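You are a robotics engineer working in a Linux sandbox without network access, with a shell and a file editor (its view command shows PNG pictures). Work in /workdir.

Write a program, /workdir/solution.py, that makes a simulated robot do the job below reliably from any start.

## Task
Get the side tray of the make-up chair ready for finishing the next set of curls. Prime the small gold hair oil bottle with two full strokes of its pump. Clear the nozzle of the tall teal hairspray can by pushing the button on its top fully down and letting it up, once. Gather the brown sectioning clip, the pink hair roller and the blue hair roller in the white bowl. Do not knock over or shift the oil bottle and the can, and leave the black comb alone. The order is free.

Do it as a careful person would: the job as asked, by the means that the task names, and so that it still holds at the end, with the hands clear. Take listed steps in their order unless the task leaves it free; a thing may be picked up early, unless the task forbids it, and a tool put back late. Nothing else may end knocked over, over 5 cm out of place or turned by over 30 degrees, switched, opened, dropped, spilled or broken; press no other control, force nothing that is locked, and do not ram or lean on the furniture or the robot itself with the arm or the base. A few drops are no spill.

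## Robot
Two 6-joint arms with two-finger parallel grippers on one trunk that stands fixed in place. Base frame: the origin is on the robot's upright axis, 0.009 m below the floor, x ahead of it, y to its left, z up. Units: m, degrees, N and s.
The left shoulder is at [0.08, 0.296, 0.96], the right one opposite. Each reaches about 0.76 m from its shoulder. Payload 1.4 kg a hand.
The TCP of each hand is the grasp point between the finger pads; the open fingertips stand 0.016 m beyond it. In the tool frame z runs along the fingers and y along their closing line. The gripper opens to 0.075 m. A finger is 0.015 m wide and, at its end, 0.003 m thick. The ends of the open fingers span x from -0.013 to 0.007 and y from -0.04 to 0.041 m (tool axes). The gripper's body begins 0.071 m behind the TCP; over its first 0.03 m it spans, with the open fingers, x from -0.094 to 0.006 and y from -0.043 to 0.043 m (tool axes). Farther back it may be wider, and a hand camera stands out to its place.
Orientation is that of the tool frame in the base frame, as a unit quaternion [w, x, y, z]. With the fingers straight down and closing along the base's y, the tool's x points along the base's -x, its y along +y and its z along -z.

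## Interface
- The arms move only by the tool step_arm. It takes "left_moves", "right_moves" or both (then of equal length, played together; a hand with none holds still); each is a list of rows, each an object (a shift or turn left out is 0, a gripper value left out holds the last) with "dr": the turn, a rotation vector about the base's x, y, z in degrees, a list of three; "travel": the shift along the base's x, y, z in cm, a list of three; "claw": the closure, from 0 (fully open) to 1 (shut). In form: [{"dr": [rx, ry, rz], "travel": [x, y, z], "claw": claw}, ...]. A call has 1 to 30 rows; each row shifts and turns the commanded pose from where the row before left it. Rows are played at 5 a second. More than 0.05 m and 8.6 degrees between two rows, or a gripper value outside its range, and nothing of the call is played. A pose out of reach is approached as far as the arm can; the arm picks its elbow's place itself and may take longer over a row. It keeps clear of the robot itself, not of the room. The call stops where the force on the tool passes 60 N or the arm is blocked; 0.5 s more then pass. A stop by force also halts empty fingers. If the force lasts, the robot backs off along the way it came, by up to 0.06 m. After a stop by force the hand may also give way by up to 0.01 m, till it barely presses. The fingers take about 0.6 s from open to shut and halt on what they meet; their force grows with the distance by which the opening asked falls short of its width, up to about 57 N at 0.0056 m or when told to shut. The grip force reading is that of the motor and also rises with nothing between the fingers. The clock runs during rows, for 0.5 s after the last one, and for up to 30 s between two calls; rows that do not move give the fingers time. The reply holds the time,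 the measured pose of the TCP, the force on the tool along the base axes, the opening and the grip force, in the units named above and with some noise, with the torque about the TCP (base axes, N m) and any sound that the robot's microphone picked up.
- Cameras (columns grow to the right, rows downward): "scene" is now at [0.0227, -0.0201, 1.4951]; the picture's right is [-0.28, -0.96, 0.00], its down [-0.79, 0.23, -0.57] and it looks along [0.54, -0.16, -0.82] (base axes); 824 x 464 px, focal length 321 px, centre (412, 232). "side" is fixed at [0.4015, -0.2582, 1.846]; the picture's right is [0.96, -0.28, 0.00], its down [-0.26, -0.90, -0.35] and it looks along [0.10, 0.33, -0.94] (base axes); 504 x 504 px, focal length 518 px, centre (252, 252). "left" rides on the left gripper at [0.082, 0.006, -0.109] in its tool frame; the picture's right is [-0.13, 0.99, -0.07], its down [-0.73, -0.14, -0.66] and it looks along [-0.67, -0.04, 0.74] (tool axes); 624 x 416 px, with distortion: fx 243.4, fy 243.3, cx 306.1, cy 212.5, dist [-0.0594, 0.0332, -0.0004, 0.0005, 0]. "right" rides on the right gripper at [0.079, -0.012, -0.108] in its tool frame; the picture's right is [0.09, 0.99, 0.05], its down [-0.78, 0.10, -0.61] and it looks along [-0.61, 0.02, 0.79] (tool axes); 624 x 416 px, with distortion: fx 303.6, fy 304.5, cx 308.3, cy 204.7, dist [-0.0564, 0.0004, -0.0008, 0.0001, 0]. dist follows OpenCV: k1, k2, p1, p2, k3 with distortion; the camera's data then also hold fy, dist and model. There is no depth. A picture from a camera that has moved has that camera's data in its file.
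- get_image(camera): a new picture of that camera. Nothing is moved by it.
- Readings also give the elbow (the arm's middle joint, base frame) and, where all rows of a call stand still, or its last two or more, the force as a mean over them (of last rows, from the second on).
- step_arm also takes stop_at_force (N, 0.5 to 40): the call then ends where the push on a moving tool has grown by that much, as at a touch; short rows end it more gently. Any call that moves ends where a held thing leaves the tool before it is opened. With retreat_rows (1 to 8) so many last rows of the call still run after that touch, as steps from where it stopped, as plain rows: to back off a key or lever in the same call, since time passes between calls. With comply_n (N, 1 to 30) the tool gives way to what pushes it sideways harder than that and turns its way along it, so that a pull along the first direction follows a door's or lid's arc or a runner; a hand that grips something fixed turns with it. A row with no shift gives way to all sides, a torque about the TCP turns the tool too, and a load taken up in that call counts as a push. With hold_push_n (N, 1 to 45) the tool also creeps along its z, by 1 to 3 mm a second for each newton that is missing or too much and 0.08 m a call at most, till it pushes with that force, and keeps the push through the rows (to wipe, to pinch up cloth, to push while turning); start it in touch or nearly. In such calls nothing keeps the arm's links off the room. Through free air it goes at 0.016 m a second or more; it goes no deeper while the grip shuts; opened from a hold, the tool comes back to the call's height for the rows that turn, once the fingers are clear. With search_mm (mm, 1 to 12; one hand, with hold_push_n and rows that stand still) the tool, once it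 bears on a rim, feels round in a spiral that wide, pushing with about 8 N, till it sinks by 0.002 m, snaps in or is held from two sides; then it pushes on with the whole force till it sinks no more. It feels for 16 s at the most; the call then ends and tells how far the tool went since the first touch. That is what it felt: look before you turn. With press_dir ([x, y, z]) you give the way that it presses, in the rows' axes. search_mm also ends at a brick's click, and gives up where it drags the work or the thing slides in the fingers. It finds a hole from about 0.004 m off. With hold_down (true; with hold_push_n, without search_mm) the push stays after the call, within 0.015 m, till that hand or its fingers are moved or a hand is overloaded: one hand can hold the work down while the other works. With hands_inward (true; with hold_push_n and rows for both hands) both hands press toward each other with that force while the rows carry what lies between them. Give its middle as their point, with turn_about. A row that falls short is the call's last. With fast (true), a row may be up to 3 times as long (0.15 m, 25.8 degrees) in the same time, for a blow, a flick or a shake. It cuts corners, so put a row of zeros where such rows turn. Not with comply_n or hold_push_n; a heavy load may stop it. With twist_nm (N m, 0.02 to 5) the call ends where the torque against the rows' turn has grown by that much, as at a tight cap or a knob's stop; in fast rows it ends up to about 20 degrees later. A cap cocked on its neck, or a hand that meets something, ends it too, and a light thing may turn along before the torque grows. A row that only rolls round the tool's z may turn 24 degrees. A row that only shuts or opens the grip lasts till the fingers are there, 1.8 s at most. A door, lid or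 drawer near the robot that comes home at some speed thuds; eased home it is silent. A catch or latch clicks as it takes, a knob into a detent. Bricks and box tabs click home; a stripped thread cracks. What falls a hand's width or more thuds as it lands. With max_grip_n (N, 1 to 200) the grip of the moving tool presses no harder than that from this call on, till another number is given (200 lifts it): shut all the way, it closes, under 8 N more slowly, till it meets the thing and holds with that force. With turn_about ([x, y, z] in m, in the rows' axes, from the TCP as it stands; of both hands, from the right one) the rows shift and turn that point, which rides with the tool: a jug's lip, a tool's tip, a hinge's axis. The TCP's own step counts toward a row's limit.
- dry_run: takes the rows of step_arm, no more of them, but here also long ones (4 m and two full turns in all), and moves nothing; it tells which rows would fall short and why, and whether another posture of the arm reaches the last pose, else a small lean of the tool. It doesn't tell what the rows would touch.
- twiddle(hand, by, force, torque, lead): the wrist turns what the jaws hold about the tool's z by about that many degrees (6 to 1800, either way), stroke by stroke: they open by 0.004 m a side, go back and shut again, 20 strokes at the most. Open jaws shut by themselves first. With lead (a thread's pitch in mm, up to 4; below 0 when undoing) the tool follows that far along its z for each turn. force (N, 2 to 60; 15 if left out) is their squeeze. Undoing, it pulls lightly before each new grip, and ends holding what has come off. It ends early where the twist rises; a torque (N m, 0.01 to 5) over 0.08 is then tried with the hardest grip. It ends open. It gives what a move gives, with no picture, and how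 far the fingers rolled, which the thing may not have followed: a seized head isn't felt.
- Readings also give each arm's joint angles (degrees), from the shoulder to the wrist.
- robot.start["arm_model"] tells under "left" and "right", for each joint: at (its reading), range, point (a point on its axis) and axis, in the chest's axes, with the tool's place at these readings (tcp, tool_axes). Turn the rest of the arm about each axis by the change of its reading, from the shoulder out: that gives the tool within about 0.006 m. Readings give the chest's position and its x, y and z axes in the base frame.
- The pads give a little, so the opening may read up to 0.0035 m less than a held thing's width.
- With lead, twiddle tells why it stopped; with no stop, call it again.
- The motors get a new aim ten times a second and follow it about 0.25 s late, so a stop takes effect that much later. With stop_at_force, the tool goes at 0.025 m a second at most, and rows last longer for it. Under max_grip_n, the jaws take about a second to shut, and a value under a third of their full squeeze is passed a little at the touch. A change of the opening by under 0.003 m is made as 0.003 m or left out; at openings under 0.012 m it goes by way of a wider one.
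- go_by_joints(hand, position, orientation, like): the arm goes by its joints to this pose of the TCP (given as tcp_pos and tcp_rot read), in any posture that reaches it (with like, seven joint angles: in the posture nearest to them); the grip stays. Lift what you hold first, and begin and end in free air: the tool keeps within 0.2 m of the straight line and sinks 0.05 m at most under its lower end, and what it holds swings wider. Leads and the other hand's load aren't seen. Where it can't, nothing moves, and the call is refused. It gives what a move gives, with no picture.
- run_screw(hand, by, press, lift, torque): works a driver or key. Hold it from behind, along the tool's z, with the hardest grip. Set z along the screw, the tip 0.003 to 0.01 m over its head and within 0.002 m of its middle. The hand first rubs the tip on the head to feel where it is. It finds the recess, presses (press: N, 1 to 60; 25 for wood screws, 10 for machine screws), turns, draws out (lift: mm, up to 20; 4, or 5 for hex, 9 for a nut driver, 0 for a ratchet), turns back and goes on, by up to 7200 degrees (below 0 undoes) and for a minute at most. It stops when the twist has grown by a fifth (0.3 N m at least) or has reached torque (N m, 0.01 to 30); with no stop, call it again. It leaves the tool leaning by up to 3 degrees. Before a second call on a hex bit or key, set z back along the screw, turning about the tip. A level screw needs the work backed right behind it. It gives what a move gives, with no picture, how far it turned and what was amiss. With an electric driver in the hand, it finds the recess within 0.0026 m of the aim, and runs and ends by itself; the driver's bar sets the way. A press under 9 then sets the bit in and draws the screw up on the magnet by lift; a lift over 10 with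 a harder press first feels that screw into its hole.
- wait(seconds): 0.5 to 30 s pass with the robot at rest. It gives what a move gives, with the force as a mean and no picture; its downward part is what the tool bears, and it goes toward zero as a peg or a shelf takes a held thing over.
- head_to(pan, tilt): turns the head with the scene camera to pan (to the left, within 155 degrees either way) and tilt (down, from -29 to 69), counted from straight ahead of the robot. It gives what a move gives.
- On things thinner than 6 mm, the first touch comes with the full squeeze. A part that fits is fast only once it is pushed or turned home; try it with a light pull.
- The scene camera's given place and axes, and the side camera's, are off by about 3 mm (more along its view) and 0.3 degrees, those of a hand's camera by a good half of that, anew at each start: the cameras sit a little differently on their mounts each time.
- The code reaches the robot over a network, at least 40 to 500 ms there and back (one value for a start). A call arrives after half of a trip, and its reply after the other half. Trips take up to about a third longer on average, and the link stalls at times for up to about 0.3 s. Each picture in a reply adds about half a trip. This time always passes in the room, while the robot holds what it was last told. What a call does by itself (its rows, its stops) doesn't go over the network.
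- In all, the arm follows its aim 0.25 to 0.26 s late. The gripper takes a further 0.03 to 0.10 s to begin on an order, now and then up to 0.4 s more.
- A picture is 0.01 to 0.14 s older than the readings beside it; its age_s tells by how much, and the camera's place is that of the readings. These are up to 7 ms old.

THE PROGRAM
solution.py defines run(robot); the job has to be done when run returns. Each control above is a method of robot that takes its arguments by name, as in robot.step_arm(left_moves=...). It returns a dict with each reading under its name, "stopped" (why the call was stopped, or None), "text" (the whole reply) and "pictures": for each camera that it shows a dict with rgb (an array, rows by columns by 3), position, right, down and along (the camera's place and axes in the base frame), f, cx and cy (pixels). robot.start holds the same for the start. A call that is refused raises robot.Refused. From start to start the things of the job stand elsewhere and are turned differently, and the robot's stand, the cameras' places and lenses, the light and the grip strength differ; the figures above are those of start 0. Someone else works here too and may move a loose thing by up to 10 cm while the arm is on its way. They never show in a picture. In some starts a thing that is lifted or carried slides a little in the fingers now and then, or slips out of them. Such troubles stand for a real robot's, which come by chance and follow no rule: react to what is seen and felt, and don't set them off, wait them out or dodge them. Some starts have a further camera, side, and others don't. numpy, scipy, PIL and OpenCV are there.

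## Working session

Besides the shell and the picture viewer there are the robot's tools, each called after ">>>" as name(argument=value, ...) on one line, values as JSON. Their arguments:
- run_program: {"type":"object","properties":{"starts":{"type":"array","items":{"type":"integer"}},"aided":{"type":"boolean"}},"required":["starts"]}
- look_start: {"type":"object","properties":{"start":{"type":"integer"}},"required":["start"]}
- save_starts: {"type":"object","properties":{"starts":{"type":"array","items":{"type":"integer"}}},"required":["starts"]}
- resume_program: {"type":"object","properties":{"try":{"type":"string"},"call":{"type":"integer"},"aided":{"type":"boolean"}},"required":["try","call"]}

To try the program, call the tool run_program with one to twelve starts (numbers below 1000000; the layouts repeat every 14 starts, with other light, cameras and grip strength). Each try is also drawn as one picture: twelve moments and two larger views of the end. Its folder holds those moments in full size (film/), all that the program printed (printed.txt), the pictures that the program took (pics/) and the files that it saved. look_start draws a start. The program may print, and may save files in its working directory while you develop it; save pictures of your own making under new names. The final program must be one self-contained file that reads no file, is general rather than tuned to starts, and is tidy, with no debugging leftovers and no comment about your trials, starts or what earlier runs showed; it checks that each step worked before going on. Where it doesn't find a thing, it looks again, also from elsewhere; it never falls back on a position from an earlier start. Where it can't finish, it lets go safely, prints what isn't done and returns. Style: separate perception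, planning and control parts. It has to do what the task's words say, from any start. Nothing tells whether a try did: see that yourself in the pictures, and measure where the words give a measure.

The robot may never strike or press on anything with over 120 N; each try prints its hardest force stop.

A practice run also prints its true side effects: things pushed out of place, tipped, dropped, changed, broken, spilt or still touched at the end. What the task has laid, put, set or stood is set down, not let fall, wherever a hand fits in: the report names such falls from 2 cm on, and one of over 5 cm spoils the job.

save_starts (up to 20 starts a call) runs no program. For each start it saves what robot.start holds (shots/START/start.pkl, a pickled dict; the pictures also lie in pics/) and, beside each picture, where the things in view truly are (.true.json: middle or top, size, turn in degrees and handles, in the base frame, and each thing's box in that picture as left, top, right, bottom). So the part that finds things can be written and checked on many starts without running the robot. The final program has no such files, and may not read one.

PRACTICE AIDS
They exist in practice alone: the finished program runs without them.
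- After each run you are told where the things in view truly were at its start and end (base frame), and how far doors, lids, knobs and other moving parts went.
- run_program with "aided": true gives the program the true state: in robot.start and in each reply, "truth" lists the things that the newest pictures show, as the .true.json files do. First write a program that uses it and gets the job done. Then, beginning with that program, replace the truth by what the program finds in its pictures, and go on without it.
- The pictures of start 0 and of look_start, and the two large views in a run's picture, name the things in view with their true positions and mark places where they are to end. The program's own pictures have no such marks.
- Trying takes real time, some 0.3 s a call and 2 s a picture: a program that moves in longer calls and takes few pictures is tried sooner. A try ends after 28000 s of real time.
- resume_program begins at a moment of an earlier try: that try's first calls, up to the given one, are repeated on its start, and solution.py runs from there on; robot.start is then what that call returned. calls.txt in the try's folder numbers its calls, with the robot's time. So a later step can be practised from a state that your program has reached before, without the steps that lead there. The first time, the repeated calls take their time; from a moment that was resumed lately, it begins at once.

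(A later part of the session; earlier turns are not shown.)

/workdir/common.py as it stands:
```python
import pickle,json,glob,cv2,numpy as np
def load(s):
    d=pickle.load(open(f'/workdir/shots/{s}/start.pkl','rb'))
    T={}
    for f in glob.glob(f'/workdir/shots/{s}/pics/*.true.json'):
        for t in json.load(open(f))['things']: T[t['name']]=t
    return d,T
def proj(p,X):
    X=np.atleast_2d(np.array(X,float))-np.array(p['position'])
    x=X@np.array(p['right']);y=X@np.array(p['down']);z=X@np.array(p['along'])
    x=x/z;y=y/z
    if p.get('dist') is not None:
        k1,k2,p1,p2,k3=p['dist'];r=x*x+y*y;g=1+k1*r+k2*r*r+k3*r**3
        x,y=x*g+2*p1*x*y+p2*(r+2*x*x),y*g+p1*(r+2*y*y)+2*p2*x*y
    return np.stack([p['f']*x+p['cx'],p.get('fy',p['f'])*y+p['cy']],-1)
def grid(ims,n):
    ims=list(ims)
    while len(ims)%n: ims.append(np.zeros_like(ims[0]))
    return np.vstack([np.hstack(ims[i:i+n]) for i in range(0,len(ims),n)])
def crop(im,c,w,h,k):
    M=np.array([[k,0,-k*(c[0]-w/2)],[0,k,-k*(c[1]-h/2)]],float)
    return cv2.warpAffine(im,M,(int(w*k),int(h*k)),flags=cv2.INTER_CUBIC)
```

View /workdir/v/a.png

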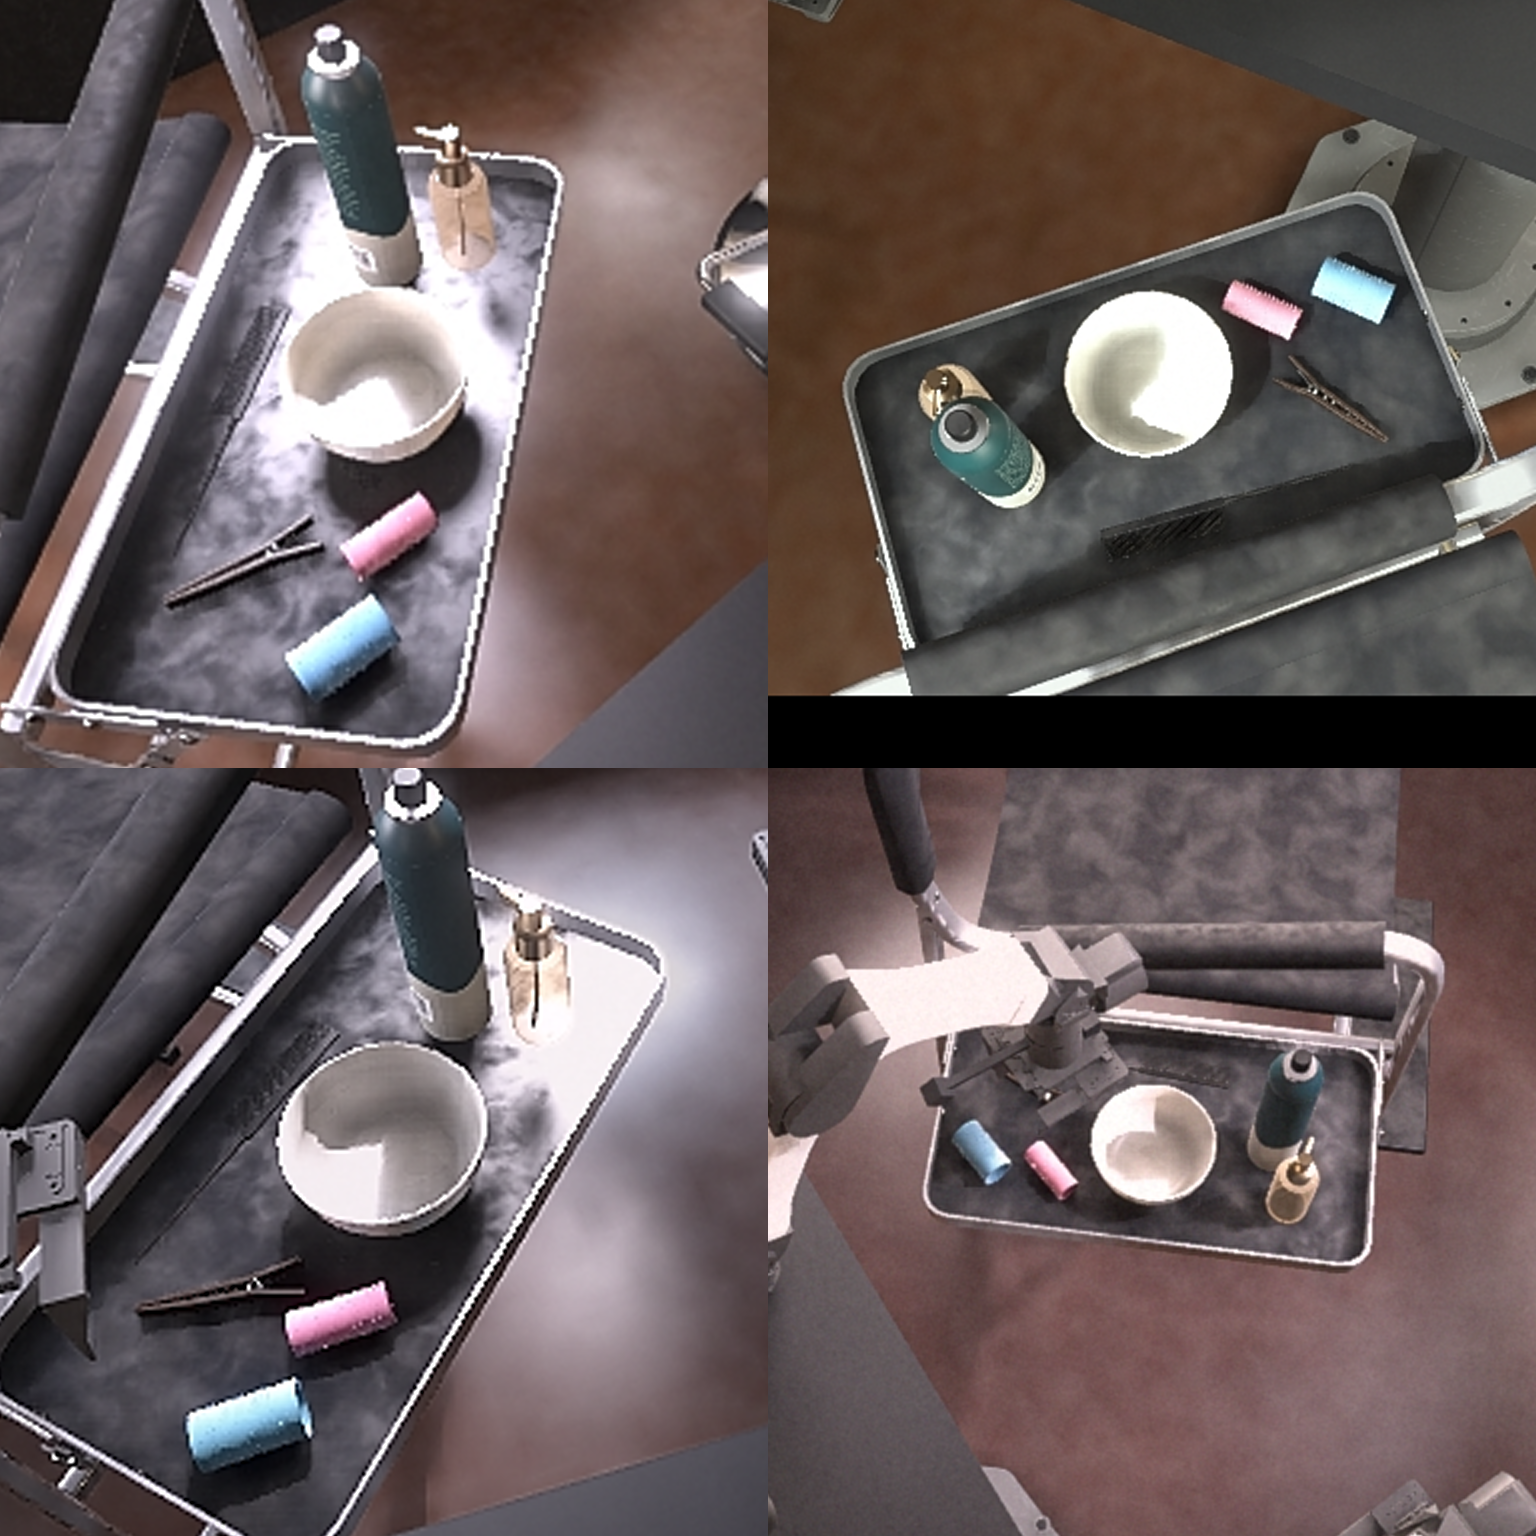

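View /workdir/v/b.png

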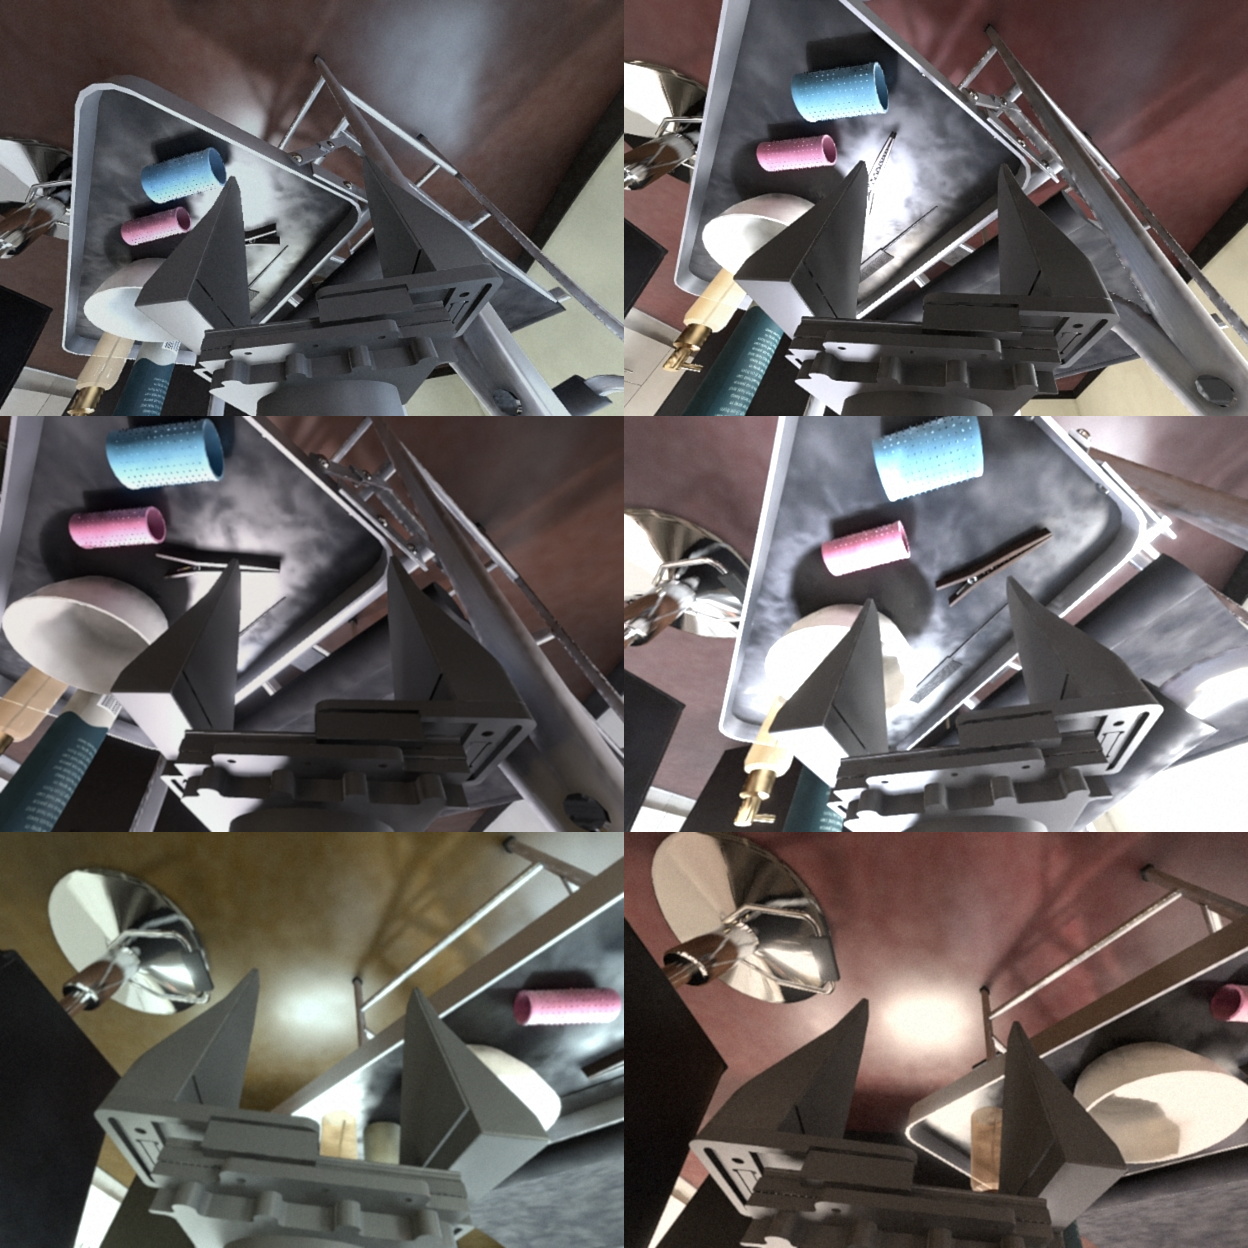

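```bash
cd /workdir; cat >> common.py <<'E'
def trayframe(T):
    b=np.array(T['tint bowl']['centre']);c=np.array(T['teal hairspray button']['centre']);m=np.array(T['medium hair roller']['centre'])
    o=np.array(T['hair oil bottle']['centre'])
    a=np.arctan2(*((c+o)/2-m)[1::-1])-np.radians(5.5)
    R=np.array([[np.cos(a),-np.sin(a),0],[np.sin(a),np.cos(a),0],[0,0,1]])
    return np.array([b[0],b[1],T['tint bowl']['foot_top_z'][0]]),R
def rect(p,O,R,z,ur,vr,res):
    u,v=np.meshgrid(np.arange(*ur,res),np.arange(vr[1],vr[0],-res))
    X=O+np.stack([u.ravel(),v.ravel(),np.full(u.size,z)],-1)@R.T
    m=proj(p,X).reshape(*u.shape,2).astype(np.float32)
    return cv2.remap(p['rgb'][:,:,::-1],m[...,0],m[...,1],cv2.INTER_CUBIC)
E
python3 -c "
from common import *
for s in range(14):
    d,T=load(s);O,R=trayframe(T);a=np.degrees(np.arctan2(R[1,0],R[0,0]))
    print(s,round(a,1),[(n[:9],np.round((np.array(T[n]['centre'])-O)@R,3)[:2].tolist(),round(T[n].get('yaw',0)-a)) for n in ('teal hairspray button','hair oil bottle','small hair roller','medium hair roller','sectioning clip')], 'shoulders',[np.round((np.array([.06,y,0])-O)@R,2)[:2].tolist() for y in (.3,-.3)])
out=[]
for z in (0.0,0.015,0.025,0.035):
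    acc=[]
    for s in range(20):
        d,T=load(s);O,R=trayframe(T)
        for c in ('scene','side'):
            acc.append(rect(d['pictures'][c],O,R,z,(-.35,.35),(-.15,.3),.001))
    out.append(np.median(acc,0).astype(np.uint8))
cv2.imwrite('v/a.png',grid(out,2))
"
```

```text
0 -41.0 [('teal hair', [0.132, 0.037], 41), ('hair oil ', [0.156, -0.026], 168), ('small hai', [-0.109, -0.034], 138), ('medium ha', [-0.189, -0.027], 138), ('sectionin', [-0.126, 0.046], 131)] shoulders [[-0.58, -0.13], [-0.18, -0.58]]
1 -41.2 [('teal hair', [0.132, 0.037], 41), ('hair oil ', [0.156, -0.025], 168), ('small hai', [-0.109, -0.034], 138), ('medium ha', [-0.19, -0.026], 138), ('sectionin', [-0.147, 0.069], 183)] shoulders [[-0.68, 0.02], [-0.28, -0.43]]
2 -42.5 [('teal hair', [0.133, 0.036], 43), ('hair oil ', [0.157, -0.026], 169), ('small hai', [-0.109, -0.035], 139), ('medium ha', [-0.189, -0.027], 139), ('sectionin', [-0.125, 0.078], 180)] shoulders [[-0.56, -0.2], [-0.15, -0.64]]
3 -87.2 [('teal hair', [0.133, 0.036], 87), ('hair oil ', [0.156, -0.026], 168), ('small hai', [-0.109, -0.034], 138), ('medium ha', [-0.189, -0.027], 138), ('sectionin', [-0.151, 0.068], 156)] shoulders [[-0.33, -0.5], [0.27, -0.53]]
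4 -51.2 [('teal hair', [0.132, 0.036], 51), ('hair oil ', [0.156, -0.025], 168), ('small hai', [-0.109, -0.034], 138), ('medium ha', [-0.189, -0.026], 138), ('sectionin', [-0.143, 0.05], 190)] shoulders [[-0.68, 0.04], [-0.21, -0.34]]
5 -42.8 [('teal hair', [0.132, 0.037], 43), ('hair oil ', [0.157, -0.025], 168), ('small hai', [-0.108, -0.033], 138), ('medium ha', [-0.188, -0.026], 138), ('sectionin', [-0.131, 0.042], 13)] shoulders [[-0.44, -0.09], [-0.03, -0.53]]
6 -49.6 [('teal hair', [0.132, 0.036], 50), ('hair oil ', [0.156, -0.025], 168), ('small hai', [-0.109, -0.034], 138), ('medium ha', [-0.189, -0.027], 138), ('sectionin', [-0.137, 0.066], -52)] shoulders [[-0.64, 0.02], [-0.18, -0.37]]
7 -44.3 [('teal hair', [0.133, 0.036], 44), ('hair oil ', [0.156, -0.025], 168), ('small hai', [-0.109, -0.035], 138), ('medium ha', [-0.189, -0.027], 138), ('sectionin', [-0.126, 0.05], -49)] shoulders [[-0.44, -0.06], [-0.02, -0.49]]
8 -54.1 [('teal hair', [0.132, 0.036], 54), ('hair oil ', [0.157, -0.026], 168), ('small hai', [-0.108, -0.034], 138), ('medium ha', [-0.188, -0.027], 138), ('sectionin', [-0.109, 0.047], 28)] shoulders [[-0.68, -0.06], [-0.19, -0.41]]
9 -90.9 [('teal hair', [0.132, 0.036], 91), ('hair oil ', [0.156, -0.026], 168), ('small hai', [-0.109, -0.034], 138), ('medium ha', [-0.189, -0.027], 138), ('sectionin', [-0.144, 0.079], -35)] shoulders [[-0.31, -0.45], [0.29, -0.44]]
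10 -41.3 [('teal hair', [0.131, 0.037], 41), ('hair oil ', [0.156, -0.026], 168), ('small hai', [-0.11, -0.034], 138), ('medium ha', [-0.19, -0.027], 138), ('sectionin', [-0.139, 0.072], -4)] shoulders [[-0.59, 0.01], [-0.19, -0.44]]
11 -46.1 [('teal hair', [0.132, 0.037], 46), ('hair oil ', [0.156, -0.025], 168), ('small hai', [-0.109, -0.034], 138), ('medium ha', [-0.189, -0.026], 138), ('sectionin', [-0.147, 0.056], -49)] shoulders [[-0.58, -0.11], [-0.14, -0.53]]
12 -42.2 [('teal hair', [0.133, 0.037], 42), ('hair oil ', [0.156, -0.025], 168), ('small hai', [-0.109, -0.034], 138), ('medium ha', [-0.19, -0.026], 138), ('sectionin', [-0.149, 0.074], -23)] shoulders [[-0.39, -0.22], [0.01, -0.67]]
13 -54.4 [('teal hair', [0.132, 0.036], 54), ('hair oil ', [0.156, -0.026], 168), ('small hai', [-0.109, -0.034], 138), ('medium ha', [-0.189, -0.027], 138), ('sectionin', [-0.119, 0.066], -18)] shoulders [[-0.49, -0.08], [0.0, -0.43]]
```

View /workdir/v/a.png

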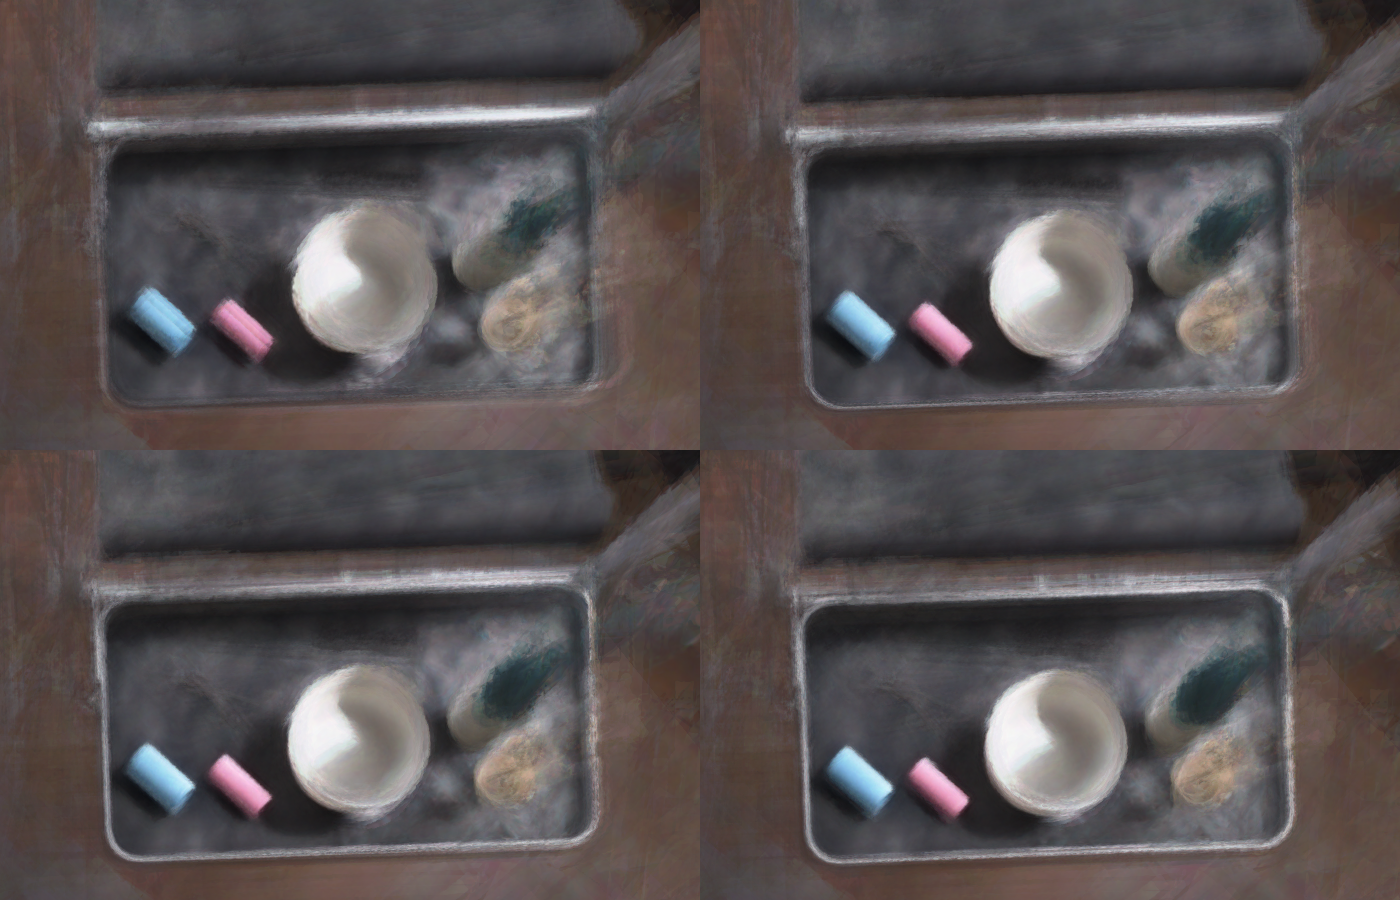

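```bash
cd /workdir; mkdir -p exp; cat > exp/base.py <<'E'
import pickle, time
import numpy as np, cv2
from scipy.spatial.transform import Rotation as Rot
LOG=[]
class Rec:
    def __init__(s,r): s.r=r; s.start=r.start; s.Refused=r.Refused; LOG.append(('start',{},r.start)); s.last=r.start
    def __getattr__(s,n):
        f=getattr(s.r,n)
        def g(**k):
            o=f(**k); LOG.append((n,k,o))
            if 'left_tcp_pos' in o or 'right_tcp_pos' in o: s.last={**s.last,**o}
            return o
        return g
def save(): pickle.dump(LOG,open('log.pkl','wb'))
def quat(q): return Rot.from_quat([q[1],q[2],q[3],q[0]]).as_matrix()
DOWN=np.diag([-1.,1,-1])
def ori(az,tilt,roll=0):
    return Rot.from_euler('z',az,degrees=True).as_matrix()@Rot.from_euler('y',-tilt,degrees=True).as_matrix()@DOWN@Rot.from_euler('z',roll,degrees=True).as_matrix()
class Arm:
    def __init__(s,r,side):
        s.r=r;s.side=side;s.p,s.R=s.read();s.base=np.array([.06,.3 if side=='left' else -.3])
    def read(s): return np.array(s.r.last[s.side+'_tcp_pos']),quat(s.r.last[s.side+'_tcp_rot'])
    def az(s,p): return np.degrees(np.arctan2(p[1]-s.base[1],p[0]-s.base[0]))
    def go(s,p,R=None,claw=None,step=.03,astep=6,still=2,**k):
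        R=s.R if R is None else R
        d=np.array(p)-s.p;rv=Rot.from_matrix(R@s.R.T).as_rotvec(degrees=True)
        n=int(max(1,np.ceil(np.linalg.norm(d)/step),np.ceil(np.linalg.norm(rv)/astep)))
        rows=[{'travel':(d/n*100).tolist(),'dr':(rv/n).tolist()} for _ in range(n)]+[{'travel':[0,0,0]}]*still
        if claw is not None: rows[0]['claw']=claw
        for i in range(0,len(rows),30): o=s.r.step_arm(**{s.side+'_moves':rows[i:i+30]},**k)
        s.p=np.array(p,float);s.R=R
        LOG.append(('cmd',s.side,(s.p.copy(),s.R.copy())))
        pp,RR=s.read()
        print(round(o['clock'],1),'cmd',s.p.round(4),'err mm',((pp-s.p)*1000).round(1),'deg',Rot.from_matrix(RR@s.R.T).as_rotvec(degrees=True).round(1),'F',o[s.side+'_contact_force'],o[s.side+'_ft_torque'],'q',o[s.side+'_joint angles'],o['stopped'])
        return o
def truth(o): return {t['name']:t for t in (o['truth']['things'] if isinstance(o['truth'],dict) else o['truth'])}
def run(robot):
    r=Rec(robot)
    try: main(r)
    finally: save()
E
cat > exp/e1.py <<'E'
def main(r):
    T=truth(r.start)
    a=Arm(r,'right')
    o=a.go(a.p); print(o['text'],list(o),list(o.get('pictures',{})))
    a.go(a.p)
    a.go(a.p+[-.04,0,.07],ori(0,20))
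    pk=np.array(T['small hair roller']['centre']);cl=np.array(T['sectioning clip']['centre'])
    for t,tilt,roll,h in ((pk,10,0,.15),(pk,0,0,.08),(pk,0,50,.06),(cl,15,0,.09),(cl,20,-60,.06),(cl,20,0,.15)):
        a.go(t+[0,0,h],ori(a.az(t),tilt,roll)); o=r.get_image(camera='right')
    print(o['text'],list(o))
    r.get_image(camera='scene')
    pu=np.array(T['oil pump']['handles'][0]);bu=np.array(T['teal hairspray button']['handles'][0])
    az=a.az(pu);e=np.array([np.cos(np.radians(az)),np.sin(np.radians(az)),0])
    a.go(pu-.13*e+[0,0,.06],ori(az,45));r.get_image(camera='right')
    a.go(pu-.05*e+[0,0,.04],ori(az,50));r.get_image(camera='right')
    a.go(pu-.01*e+[0,0,.04],ori(az,50),claw=1);r.get_image(camera='right')
    r.get_image(camera='scene');r.get_image(camera='side')
    a.go(pu-.01*e+[0,0,.04],ori(az,80),claw=1);r.get_image(camera='right')
    az=a.az(bu);e=np.array([np.cos(np.radians(az)),np.sin(np.radians(az)),0])
    a.go(a.p-.07*e+[0,0,.1])
    a.go(bu-.05*e+[0,0,.04],ori(az,70));r.get_image(camera='right')
    a.go(bu+[0,0,.04],ori(az,70));r.get_image(camera='right')
    r.get_image(camera='scene');r.get_image(camera='side')
    print(r.dry_run(right_moves=[{'travel':[30,0,0]}]))
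E
cat exp/base.py exp/e1.py > solution.py
```

```text
(no output)
```

>>> run_program(starts=[10], aided=true)

```text
start 10: the program ran to its end; ended at 47 s after 34 calls; force stops 0; side effects: none; picture: runs/002_start10/film.png
truly, at the start (base frame, m): oil pump middle [0.596, -0.218, 0.906], slid to -0.0 (shut 0.0, open 0.007); teal hairspray button middle [0.617, -0.157, 1.013], slid to -0.0 (shut 0.0, open 0.003); sectioning clip middle [0.437, 0.048, 0.783], turned -45.0 degrees; tint bowl middle [0.494, -0.098, 0.806], turned 97.0 degrees; small hair roller middle [0.389, -0.051, 0.79], turned 97.0 degrees; medium hair roller middle [0.334, 0.007, 0.793], turned 97.0 degrees; hair oil bottle middle [0.594, -0.22, 0.835], turned 127.0 degrees; firm hold hairspray can middle [0.617, -0.157, 0.89], turned 69.0 degrees; tail comb middle [0.547, 0.014, 0.778], turned 137.0 degrees; brown clip jaw middle [0.43, 0.04, 0.783], turned to -0.0 degrees (shut 0.0, open 32.0)
truly, at the end (base frame, m): oil pump middle [0.596, -0.218, 0.906], slid to -0.0 (shut 0.0, open 0.007); teal hairspray button middle [0.617, -0.157, 1.013], slid to -0.0 (shut 0.0, open 0.003); sectioning clip middle [0.437, 0.048, 0.783], turned -45.0 degrees; tint bowl middle [0.494, -0.098, 0.806], turned 97.0 degrees; small hair roller middle [0.389, -0.051, 0.79], turned 97.0 degrees; medium hair roller middle [0.334, 0.007, 0.793], turned 97.0 degrees; firm hold hairspray can middle [0.617, -0.157, 0.89], turned 69.0 degrees; hair oil bottle middle [0.594, -0.22, 0.835], turned 127.0 degrees; tail comb middle [0.547, 0.014, 0.778], turned 137.0 degrees; brown clip jaw middle [0.43, 0.04, 0.783], turned to -0.0 degrees (shut 0.0, open 32.0)
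truly, parts that move: oil pump slides from 0 (shut) to 7 (open) mm: -0 at the start, -0 to -0 on the way, -0 at the end; teal hairspray button slides from 0 (shut) to 3 (open) mm: -0 at the start, -0 to -0 on the way, -0 at the end; brown clip jaw turns from 0 (shut) to 32 (open) degrees: -0 at the start, -0 to -0 on the way, -0 at the end
.04, -0.01] q [8.6, 19.6, 0.0, 124.1, -44.4, 90.0, 0.4] None
41.1 cmd [ 0.5163 -0.2389  1.056 ] err mm [ 0.7  1.1 -2.9] deg [ 0.5  0.3 -0.2] F [0.6, 1.5, -1.3] [0.07, -0.04, -0.07] q [7.3, -5.5, 0.0, 128.7, -23.0, 88.9, 0.4] None
42.9 cmd [ 0.5686 -0.1694  1.062 ] err mm [-1.6 -0.8  2.9] deg [ 0.3 -0.5 -0.2] F [-1.7, 0.0, -0.4] [-0.01, -0.01, 0.0] q [14.4, 9.0, 0.0, 102.5, -2.1, 90.2, 0.2] None
45.1 cmd [ 0.617 -0.157  1.062] err mm [-2.5 -0.1  3. ] deg [ 0.2 -0.5 -0.3] F [-4.3, -2.0, -1.3] [-0.04, -0.09, 0.03] q [14.5, 19.8, 0.0, 89.0, 0.7, 90.3, 0.2] None
{'stopped': None, 'text': 'right hand would fall short: row 1 (row 1: the arm is stretched; short by 0.177 m and 0.0 degrees; no clear posture reaches the last pose from here)', 'right hand would fall short': 'row 1 (row 1: the arm is stretched; short by 0.177 m and 0.0 degrees; no clear posture reaches the last pose from here)', 'truth': [{'name': 'oil pump', 'centre': [0.596, -0.218, 0.906], 'handles': [[0.594, -0.22, 0.916]], 'moves': 'slides', 'axis': [0.0, 0.0, -1.0], 'now': -0.0, 'shut_open': [0.0, 0.007]}, {'name': 'teal hairspray button', 'centre': [0.617, -0.157, 1.013], 'handles': [[0.617, -0.157, 1.022]], 'moves': 'slides', 'axis': [0.0, 0.0, -1.0], 'now': -0.0, 'shut_open': [0.0, 0.003]}, {'name': 'sectioning clip', 'centre': [0.437, 0.048, 0.783], 'size': [0.107, 0.014, 0.013], 'yaw': -45.0, 'tilt': 1, 'foot_top_z': [0.776, 0.789]}, {'name': 'tint bowl', 'centre': [0.494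, -0.098, 0.806], 'size': [0.136, 0.133, 0.06], 'yaw': 97.0, 'tilt': 0, 'foot_top_z': [0.776, 0.837]}, {'name': 'small hair roller', 'centre': [0.389, -0.051, 0.79], 'size': [0.063, 0.027, 0.027], 'yaw': 97.0, 'tilt': 0, 'foot_top_z': [0.776, 0.803]}, {'name': 'medium hair roller', 'centre': [0.334, 0.007, 0.793], 'size': [0.063, 0.035, 0.035], 'yaw': 97.0, 'tilt': 0, 'foot_top_z': [0.776, 0.811]}, {'name': 'firm hold hairspray can', 'centre': [0.617, -0.157, 0.89], 'size': [0.055, 0.055, 0.227], 'yaw': 69.0, 'tilt': 0, 'foot_top_z': [0.776, 1.003]}, {'name': 'hair oil bottle', 'centre': [0.594, -0.22, 0.835], 'size': [0.046, 0.046, 0.118], 'yaw': 127.0, 'tilt': 0, 'foot_top_z': [0.776, 0.894]}, {'name': 'tail comb', 'centre': [0.547, 0.014, 0.778], 'size': [0.215, 0.026, 0.004], 'yaw': 137.0, 'tilt': 0, 'foot_top_z': [0.776, 0.78]}, {'name': 'brown clip jaw', 'centre': [0.43, 0.04, 0.783], 'moves': 'turns', 'axis': [-0.01, -0.01, 1.0], 'pivot': [0.447, 0.029, 0.776], 'now': -0.0, 'shut_open': [0.0, 32.0]}], 'pictures': {}}
```

```bash
cd /workdir; ls runs/002_start10 runs/002_start10/*/ | head -70; cut -c1-260 runs/002_start10/printed.txt
```

```text
runs/002_start10:
calls.txt
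film
film.png
log.pkl
pics
printed.txt
solution.py

runs/002_start10/film/:
00_0s.png
01_8s.png
02_14s.png
03_14s.png
04_22s.png
05_27s.png
06_32s.png
07_35s.png
08_41s.png
09_41s.png
10_46s.png
11_47s.png

runs/002_start10/pics/:
000_left.json
000_left.png
000_right.json
000_right.png
000_scene.json
000_scene.png
000_side.json
000_side.png
006_right.json
006_right.png
008_right.json
008_right.png
011_right.json
011_right.png
013_right.json
013_right.png
016_right.json
016_right.png
018_right.json
018_right.png
019_scene.json
019_scene.png
021_right.json
021_right.png
024_right.json
024_right.png
026_right.json
026_right.png
027_scene.json
027_scene.png
028_side.json
028_side.png
030_right.json
030_right.png
034_right.json
034_right.png
036_right.json
036_right.png
037_scene.json
037_scene.png
038_side.json
038_side.png
1.3 cmd [ 0.3932 -0.2997  0.8844] err mm [-0.1 -0.1  0. ] deg [0. 0. 0.] F [-0.1, 0.0, -0.3] [0.0, 0.03, 0.0] q [-0.1, 26.8, 0.0, 93.5, 60.6, 89.7, -0.2] None
clock: 1.3
left_tcp_pos: [0.2948, 0.3763, 0.8841]
left_tcp_rot: [0.005, 0.006, 1.0, -0.002]
left_contact_force: [0.1, -0.1, 0.5]
left_mean force: [0.02, -0.15, -0.06]
left_ft_torque: [0.04, -0.01, -0.01]
left_grip_width: 0.075
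left_finger_force: 0.1
left_joint angles: [-15.5, 7.4, 0.0, 119.0, 53.1, 89.6, -16.2]
left_elbow: [0.112, 0.3139, 1.2221]
right_tcp_pos: [0.3931, -0.2998, 0.8844]
right_tcp_rot: [-0.008, -0.002, 1.0, 0.003]
right_contact_force: [-0.1, 0.0, -0.3]
right_mean force: [0.21, 0.25, 0.1]
right_ft_torque: [0.0, 0.03, 0.0]
right_grip_width: 0.075
right_finger_force: 0.0
right_joint angles: [-0.1, 26.8, 0.0, 93.5, 60.6, 89.7, -0.2]
right_elbow: [0.199, -0.3001, 1.1959]
right joints allow a turn about the tool's z of: [120.0, -120.0]
chest position: [0.0, -0.0, 0.9601]
chest axes: [[1.0, 0.0, 0.0], [0.0, 1.0, 0.0], [0.0, 0.0, 1.0]]
head pan, tilt: [-10.4, 47.4] ['stopped', 'text', 'clock', 'left_tcp_pos', 'left_tcp_rot', 'left_contact_force', 'left_mean force', 'left_ft_torque', 'left_grip_width', 'left_finger_force', 'left_joint angles', 'left_elbow', 'right_tcp_pos', 'right_tcp_rot', '
2.8 cmd [ 0.3932 -0.2997  0.8844] err mm [-0.1 -0.1  0. ] deg [0. 0. 0.] F [-1.4, -0.1, 0.9] [0.02, -0.01, 0.01] q [-0.1, 26.8, 0.0, 93.5, 60.6, 89.7, -0.2] None
4.8 cmd [ 0.3532 -0.2997  0.9544] err mm [ 1.2 -0.3 -0.4] deg [ 0.  -0.  -0.2] F [1.1, -0.3, 0.3] [0.0, -0.02, 0.03] q [0.0, -3.8, 0.0, 114.1, 49.7, 89.9, 0.1] None
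8.0 cmd [ 0.389 -0.051  0.94 ] err mm [ 1.3 -1.7  2.3] deg [ 0.2 -0.7 -0.5] F [-1.9, -0.7, -1.2] [0.01, -0.02, -0.02] q [37.0, 31.8, 0.0, 71.4, 66.1, 90.4, 0.3] None
10.3 cmd [ 0.389 -0.051  0.87 ] err mm [ 0.1 -1.9  2. ] deg [-0.1 -0.4 -0.1] F [-5.5, -2.5, -0.2] [-0.03, -0.04, 0.02] q [37.1, 44.4, 0.0, 67.6, 67.7, 90.3, 0.1] None
13.8 cmd [ 0.389 -0.051  0.85 ] err mm [-1.3 -0.2 -4.5] deg [-0.5  0.6  0.5] F [3.6, 3.5, -0.5] [-0.07, 0.03, 0.03] q [32.9, 43.4, 0.0, 75.6, 61.8, 90.1, 45.3] None
17.7 cmd [0.437 0.048 0.873] err mm [ 1.1 -2.6  4.8] deg [ 0.  -0.3 -0.7] F [-5.4, -4.7, -0.9] [-0.02, -0.03, -0.04] q [42.5, 56.4, 0.0, 44.0, 64.4, 90.3, 0.4] None
21.7 cmd [0.437 0.048 0.843] err mm [ 0.3 -2.5 -5.9] deg [-0.4  0.6 -0.4] F [4.4, 3.9, -0.4] [0.0, 0.03, -0.04] q [47.0, 46.8, 0.0, 72.9, 41.1, 91.4, -55.5] None
25.6 cmd [0.437 0.048 0.933] err mm [-0.1  0.   2.2] deg [-0.1 -0.3  0.2] F [-3.4, -2.9, -1.2] [0.01, -0.06, 0.02] q [42.8, 50.6, 0.0, 42.2, 67.1, 90.2, -0.2] None
taken ['stopped', 'text', 'taken', 'truth', 'pictures']
30.0 cmd [ 0.4654 -0.2393  0.976 ] err mm [ 0.5  0.6 -0.6] deg [-0.2  0.7 -0.5] F [4.1, 1.7, 1.1] [-0.03, 0.06, -0.04] q [8.7, 1.3, 0.0, 112.9, 21.4, 90.5, 0.5] None
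32.4 cmd [ 0.5446 -0.2274  0.956 ] err mm [-4.7  1.   0.3] deg [ 0.1  0.6 -0.2] F [-3.9, 0.3, -1.2] [0.08, 0.04, -0.02] q [8.8, 15.2, 0.0, 104.4, 11.0, 90.2, 0.5] None
34.5 cmd [ 0.5841 -0.2215  0.956 ] err mm [-1.6  1.8  2.5] deg [ 0.4 -0.4 -0.3] F [-5.2, -1.0, -1.2] [-0.02, -0.02, -0.02] q [8.8, 23.6, 0.0, 93.1, 12.9, 90.2, 0.5] None
38.3 cmd [ 0.5841 -0.2215  0.956 ] err mm [1.9 1.3 8.4] deg [ 0.5 -0.6 -0.1] F [0.4, 0.3, 3.5] [-0.03, 0.04, -0.01] q [8.6, 19.6, 0.0, 124.1, -44.4, 90.0, 0.4] None
41.1 cmd [ 0.5163 -0.2389  1.056 ] err mm [ 0.7  1.1 -2.9] deg [ 0.5  0.3 -0.2] F [0.6, 1.5, -1.3] [0.07, -0.04, -0.07] q [7.3, -5.5, 0.0, 128.7, -23.0, 88.9, 0.4] None
42.9 cmd [ 0.5686 -0.1694  1.062 ] err mm [-1.6 -0.8  2.9] deg [ 0.3 -0.5 -0.2] F [-1.7, 0.0, -0.4] [-0.01, -0.01, 0.0] q [14.4, 9.0, 0.0, 102.5, -2.1, 90.2, 0.2] None
45.1 cmd [ 0.617 -0.157  1.062] err mm [-2.5 -0.1  3. ] deg [ 0.2 -0.5 -0.3] F [-4.3, -2.0, -1.3] [-0.04, -0.09, 0.03] q [14.5, 19.8, 0.0, 89.0, 0.7, 90.3, 0.2] None
{'stopped': None, 'text': 'right hand would fall short: row 1 (row 1: the arm is stretched; short by 0.177 m and 0.0 degrees; no clear posture reaches the last pose from here)', 'right hand would fall short': 'row 1 (row 1: the arm is stretched; short by 0.177
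```

View /workdir/runs/002_start10/film.png

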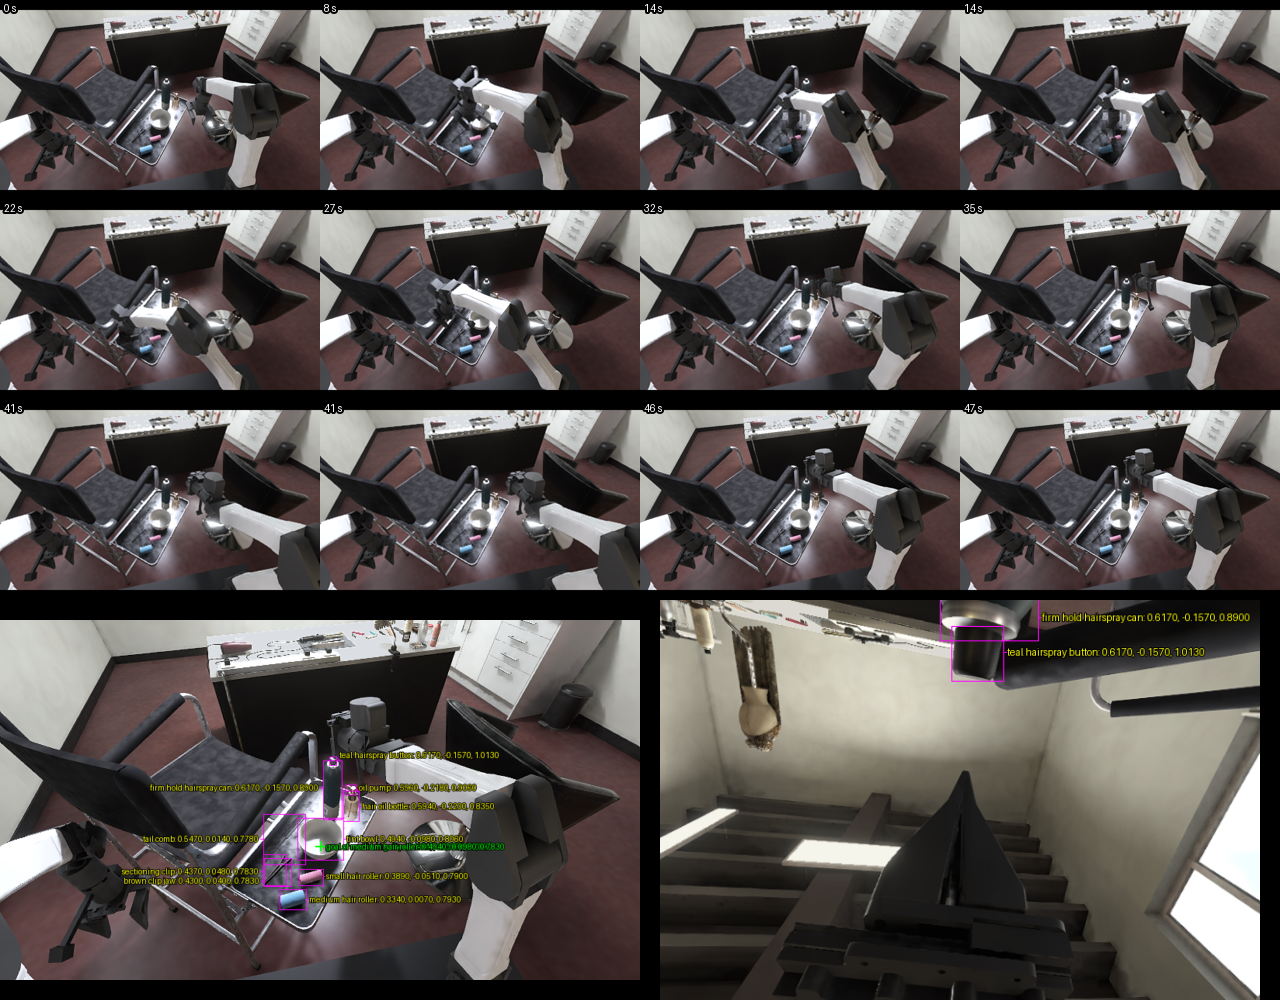

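```bash
cd /workdir; cat >> common.py <<'E'
def pics(run):
    L=pickle.load(open(glob.glob(f'/workdir/runs/{run}*/log.pkl')[0],'rb'));out=[];last={}
    for n,k,o in L:
        if not isinstance(o,dict): continue
        last={**last,**o}
        for c,p in o.get('pictures',{}).items(): out.append((c,p,dict(last)))
    return out
def tr(o): return {t['name']:t for t in o['truth']}
def circ(c,r,n=48):
    a=np.linspace(0,2*np.pi,n);return np.array(c)+np.stack([r*np.cos(a),r*np.sin(a),0*a],-1)
def draw(im,p,X,col=(0,255,0),k=1):
    X=np.array(X)
    if ((X-p['position'])@p['along']).min()<.01: return
    q=proj(p,X)
    if abs(q).max()>3000: return
    cv2.polylines(im,[np.round(((q+.5)*k-.5)*16).astype(np.int32)],False,col,1,cv2.LINE_AA,4)
E
python3 -c "
from common import *
P=pics('002');T=tr(P[0][2]);ims=[]
for c,p,o in P[4:]:
    if c!='right': continue
    im=p['rgb'][:,:,::-1].copy()
    b=T['tint bowl'];draw(im,p,circ(b['centre'][:2]+[b['foot_top_z'][1]],.067))
    for n in ('oil pump','teal hairspray button'): draw(im,p,circ(T[n]['handles'][0],.008))
    for n in ('small hair roller','medium hair roller','sectioning clip'):
        t=T[n];a=np.radians(t['yaw']);e=np.array([np.cos(a),np.sin(a),0])*t['size'][0]/2
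        draw(im,p,[t['centre']-e,t['centre']+e])
    for t in o['truth']:
        if 'box' in t: print(t['box'])
    ims.append(im)
cv2.imwrite('v/a.png',grid(ims,3))
"
```

```text
(no output)
```

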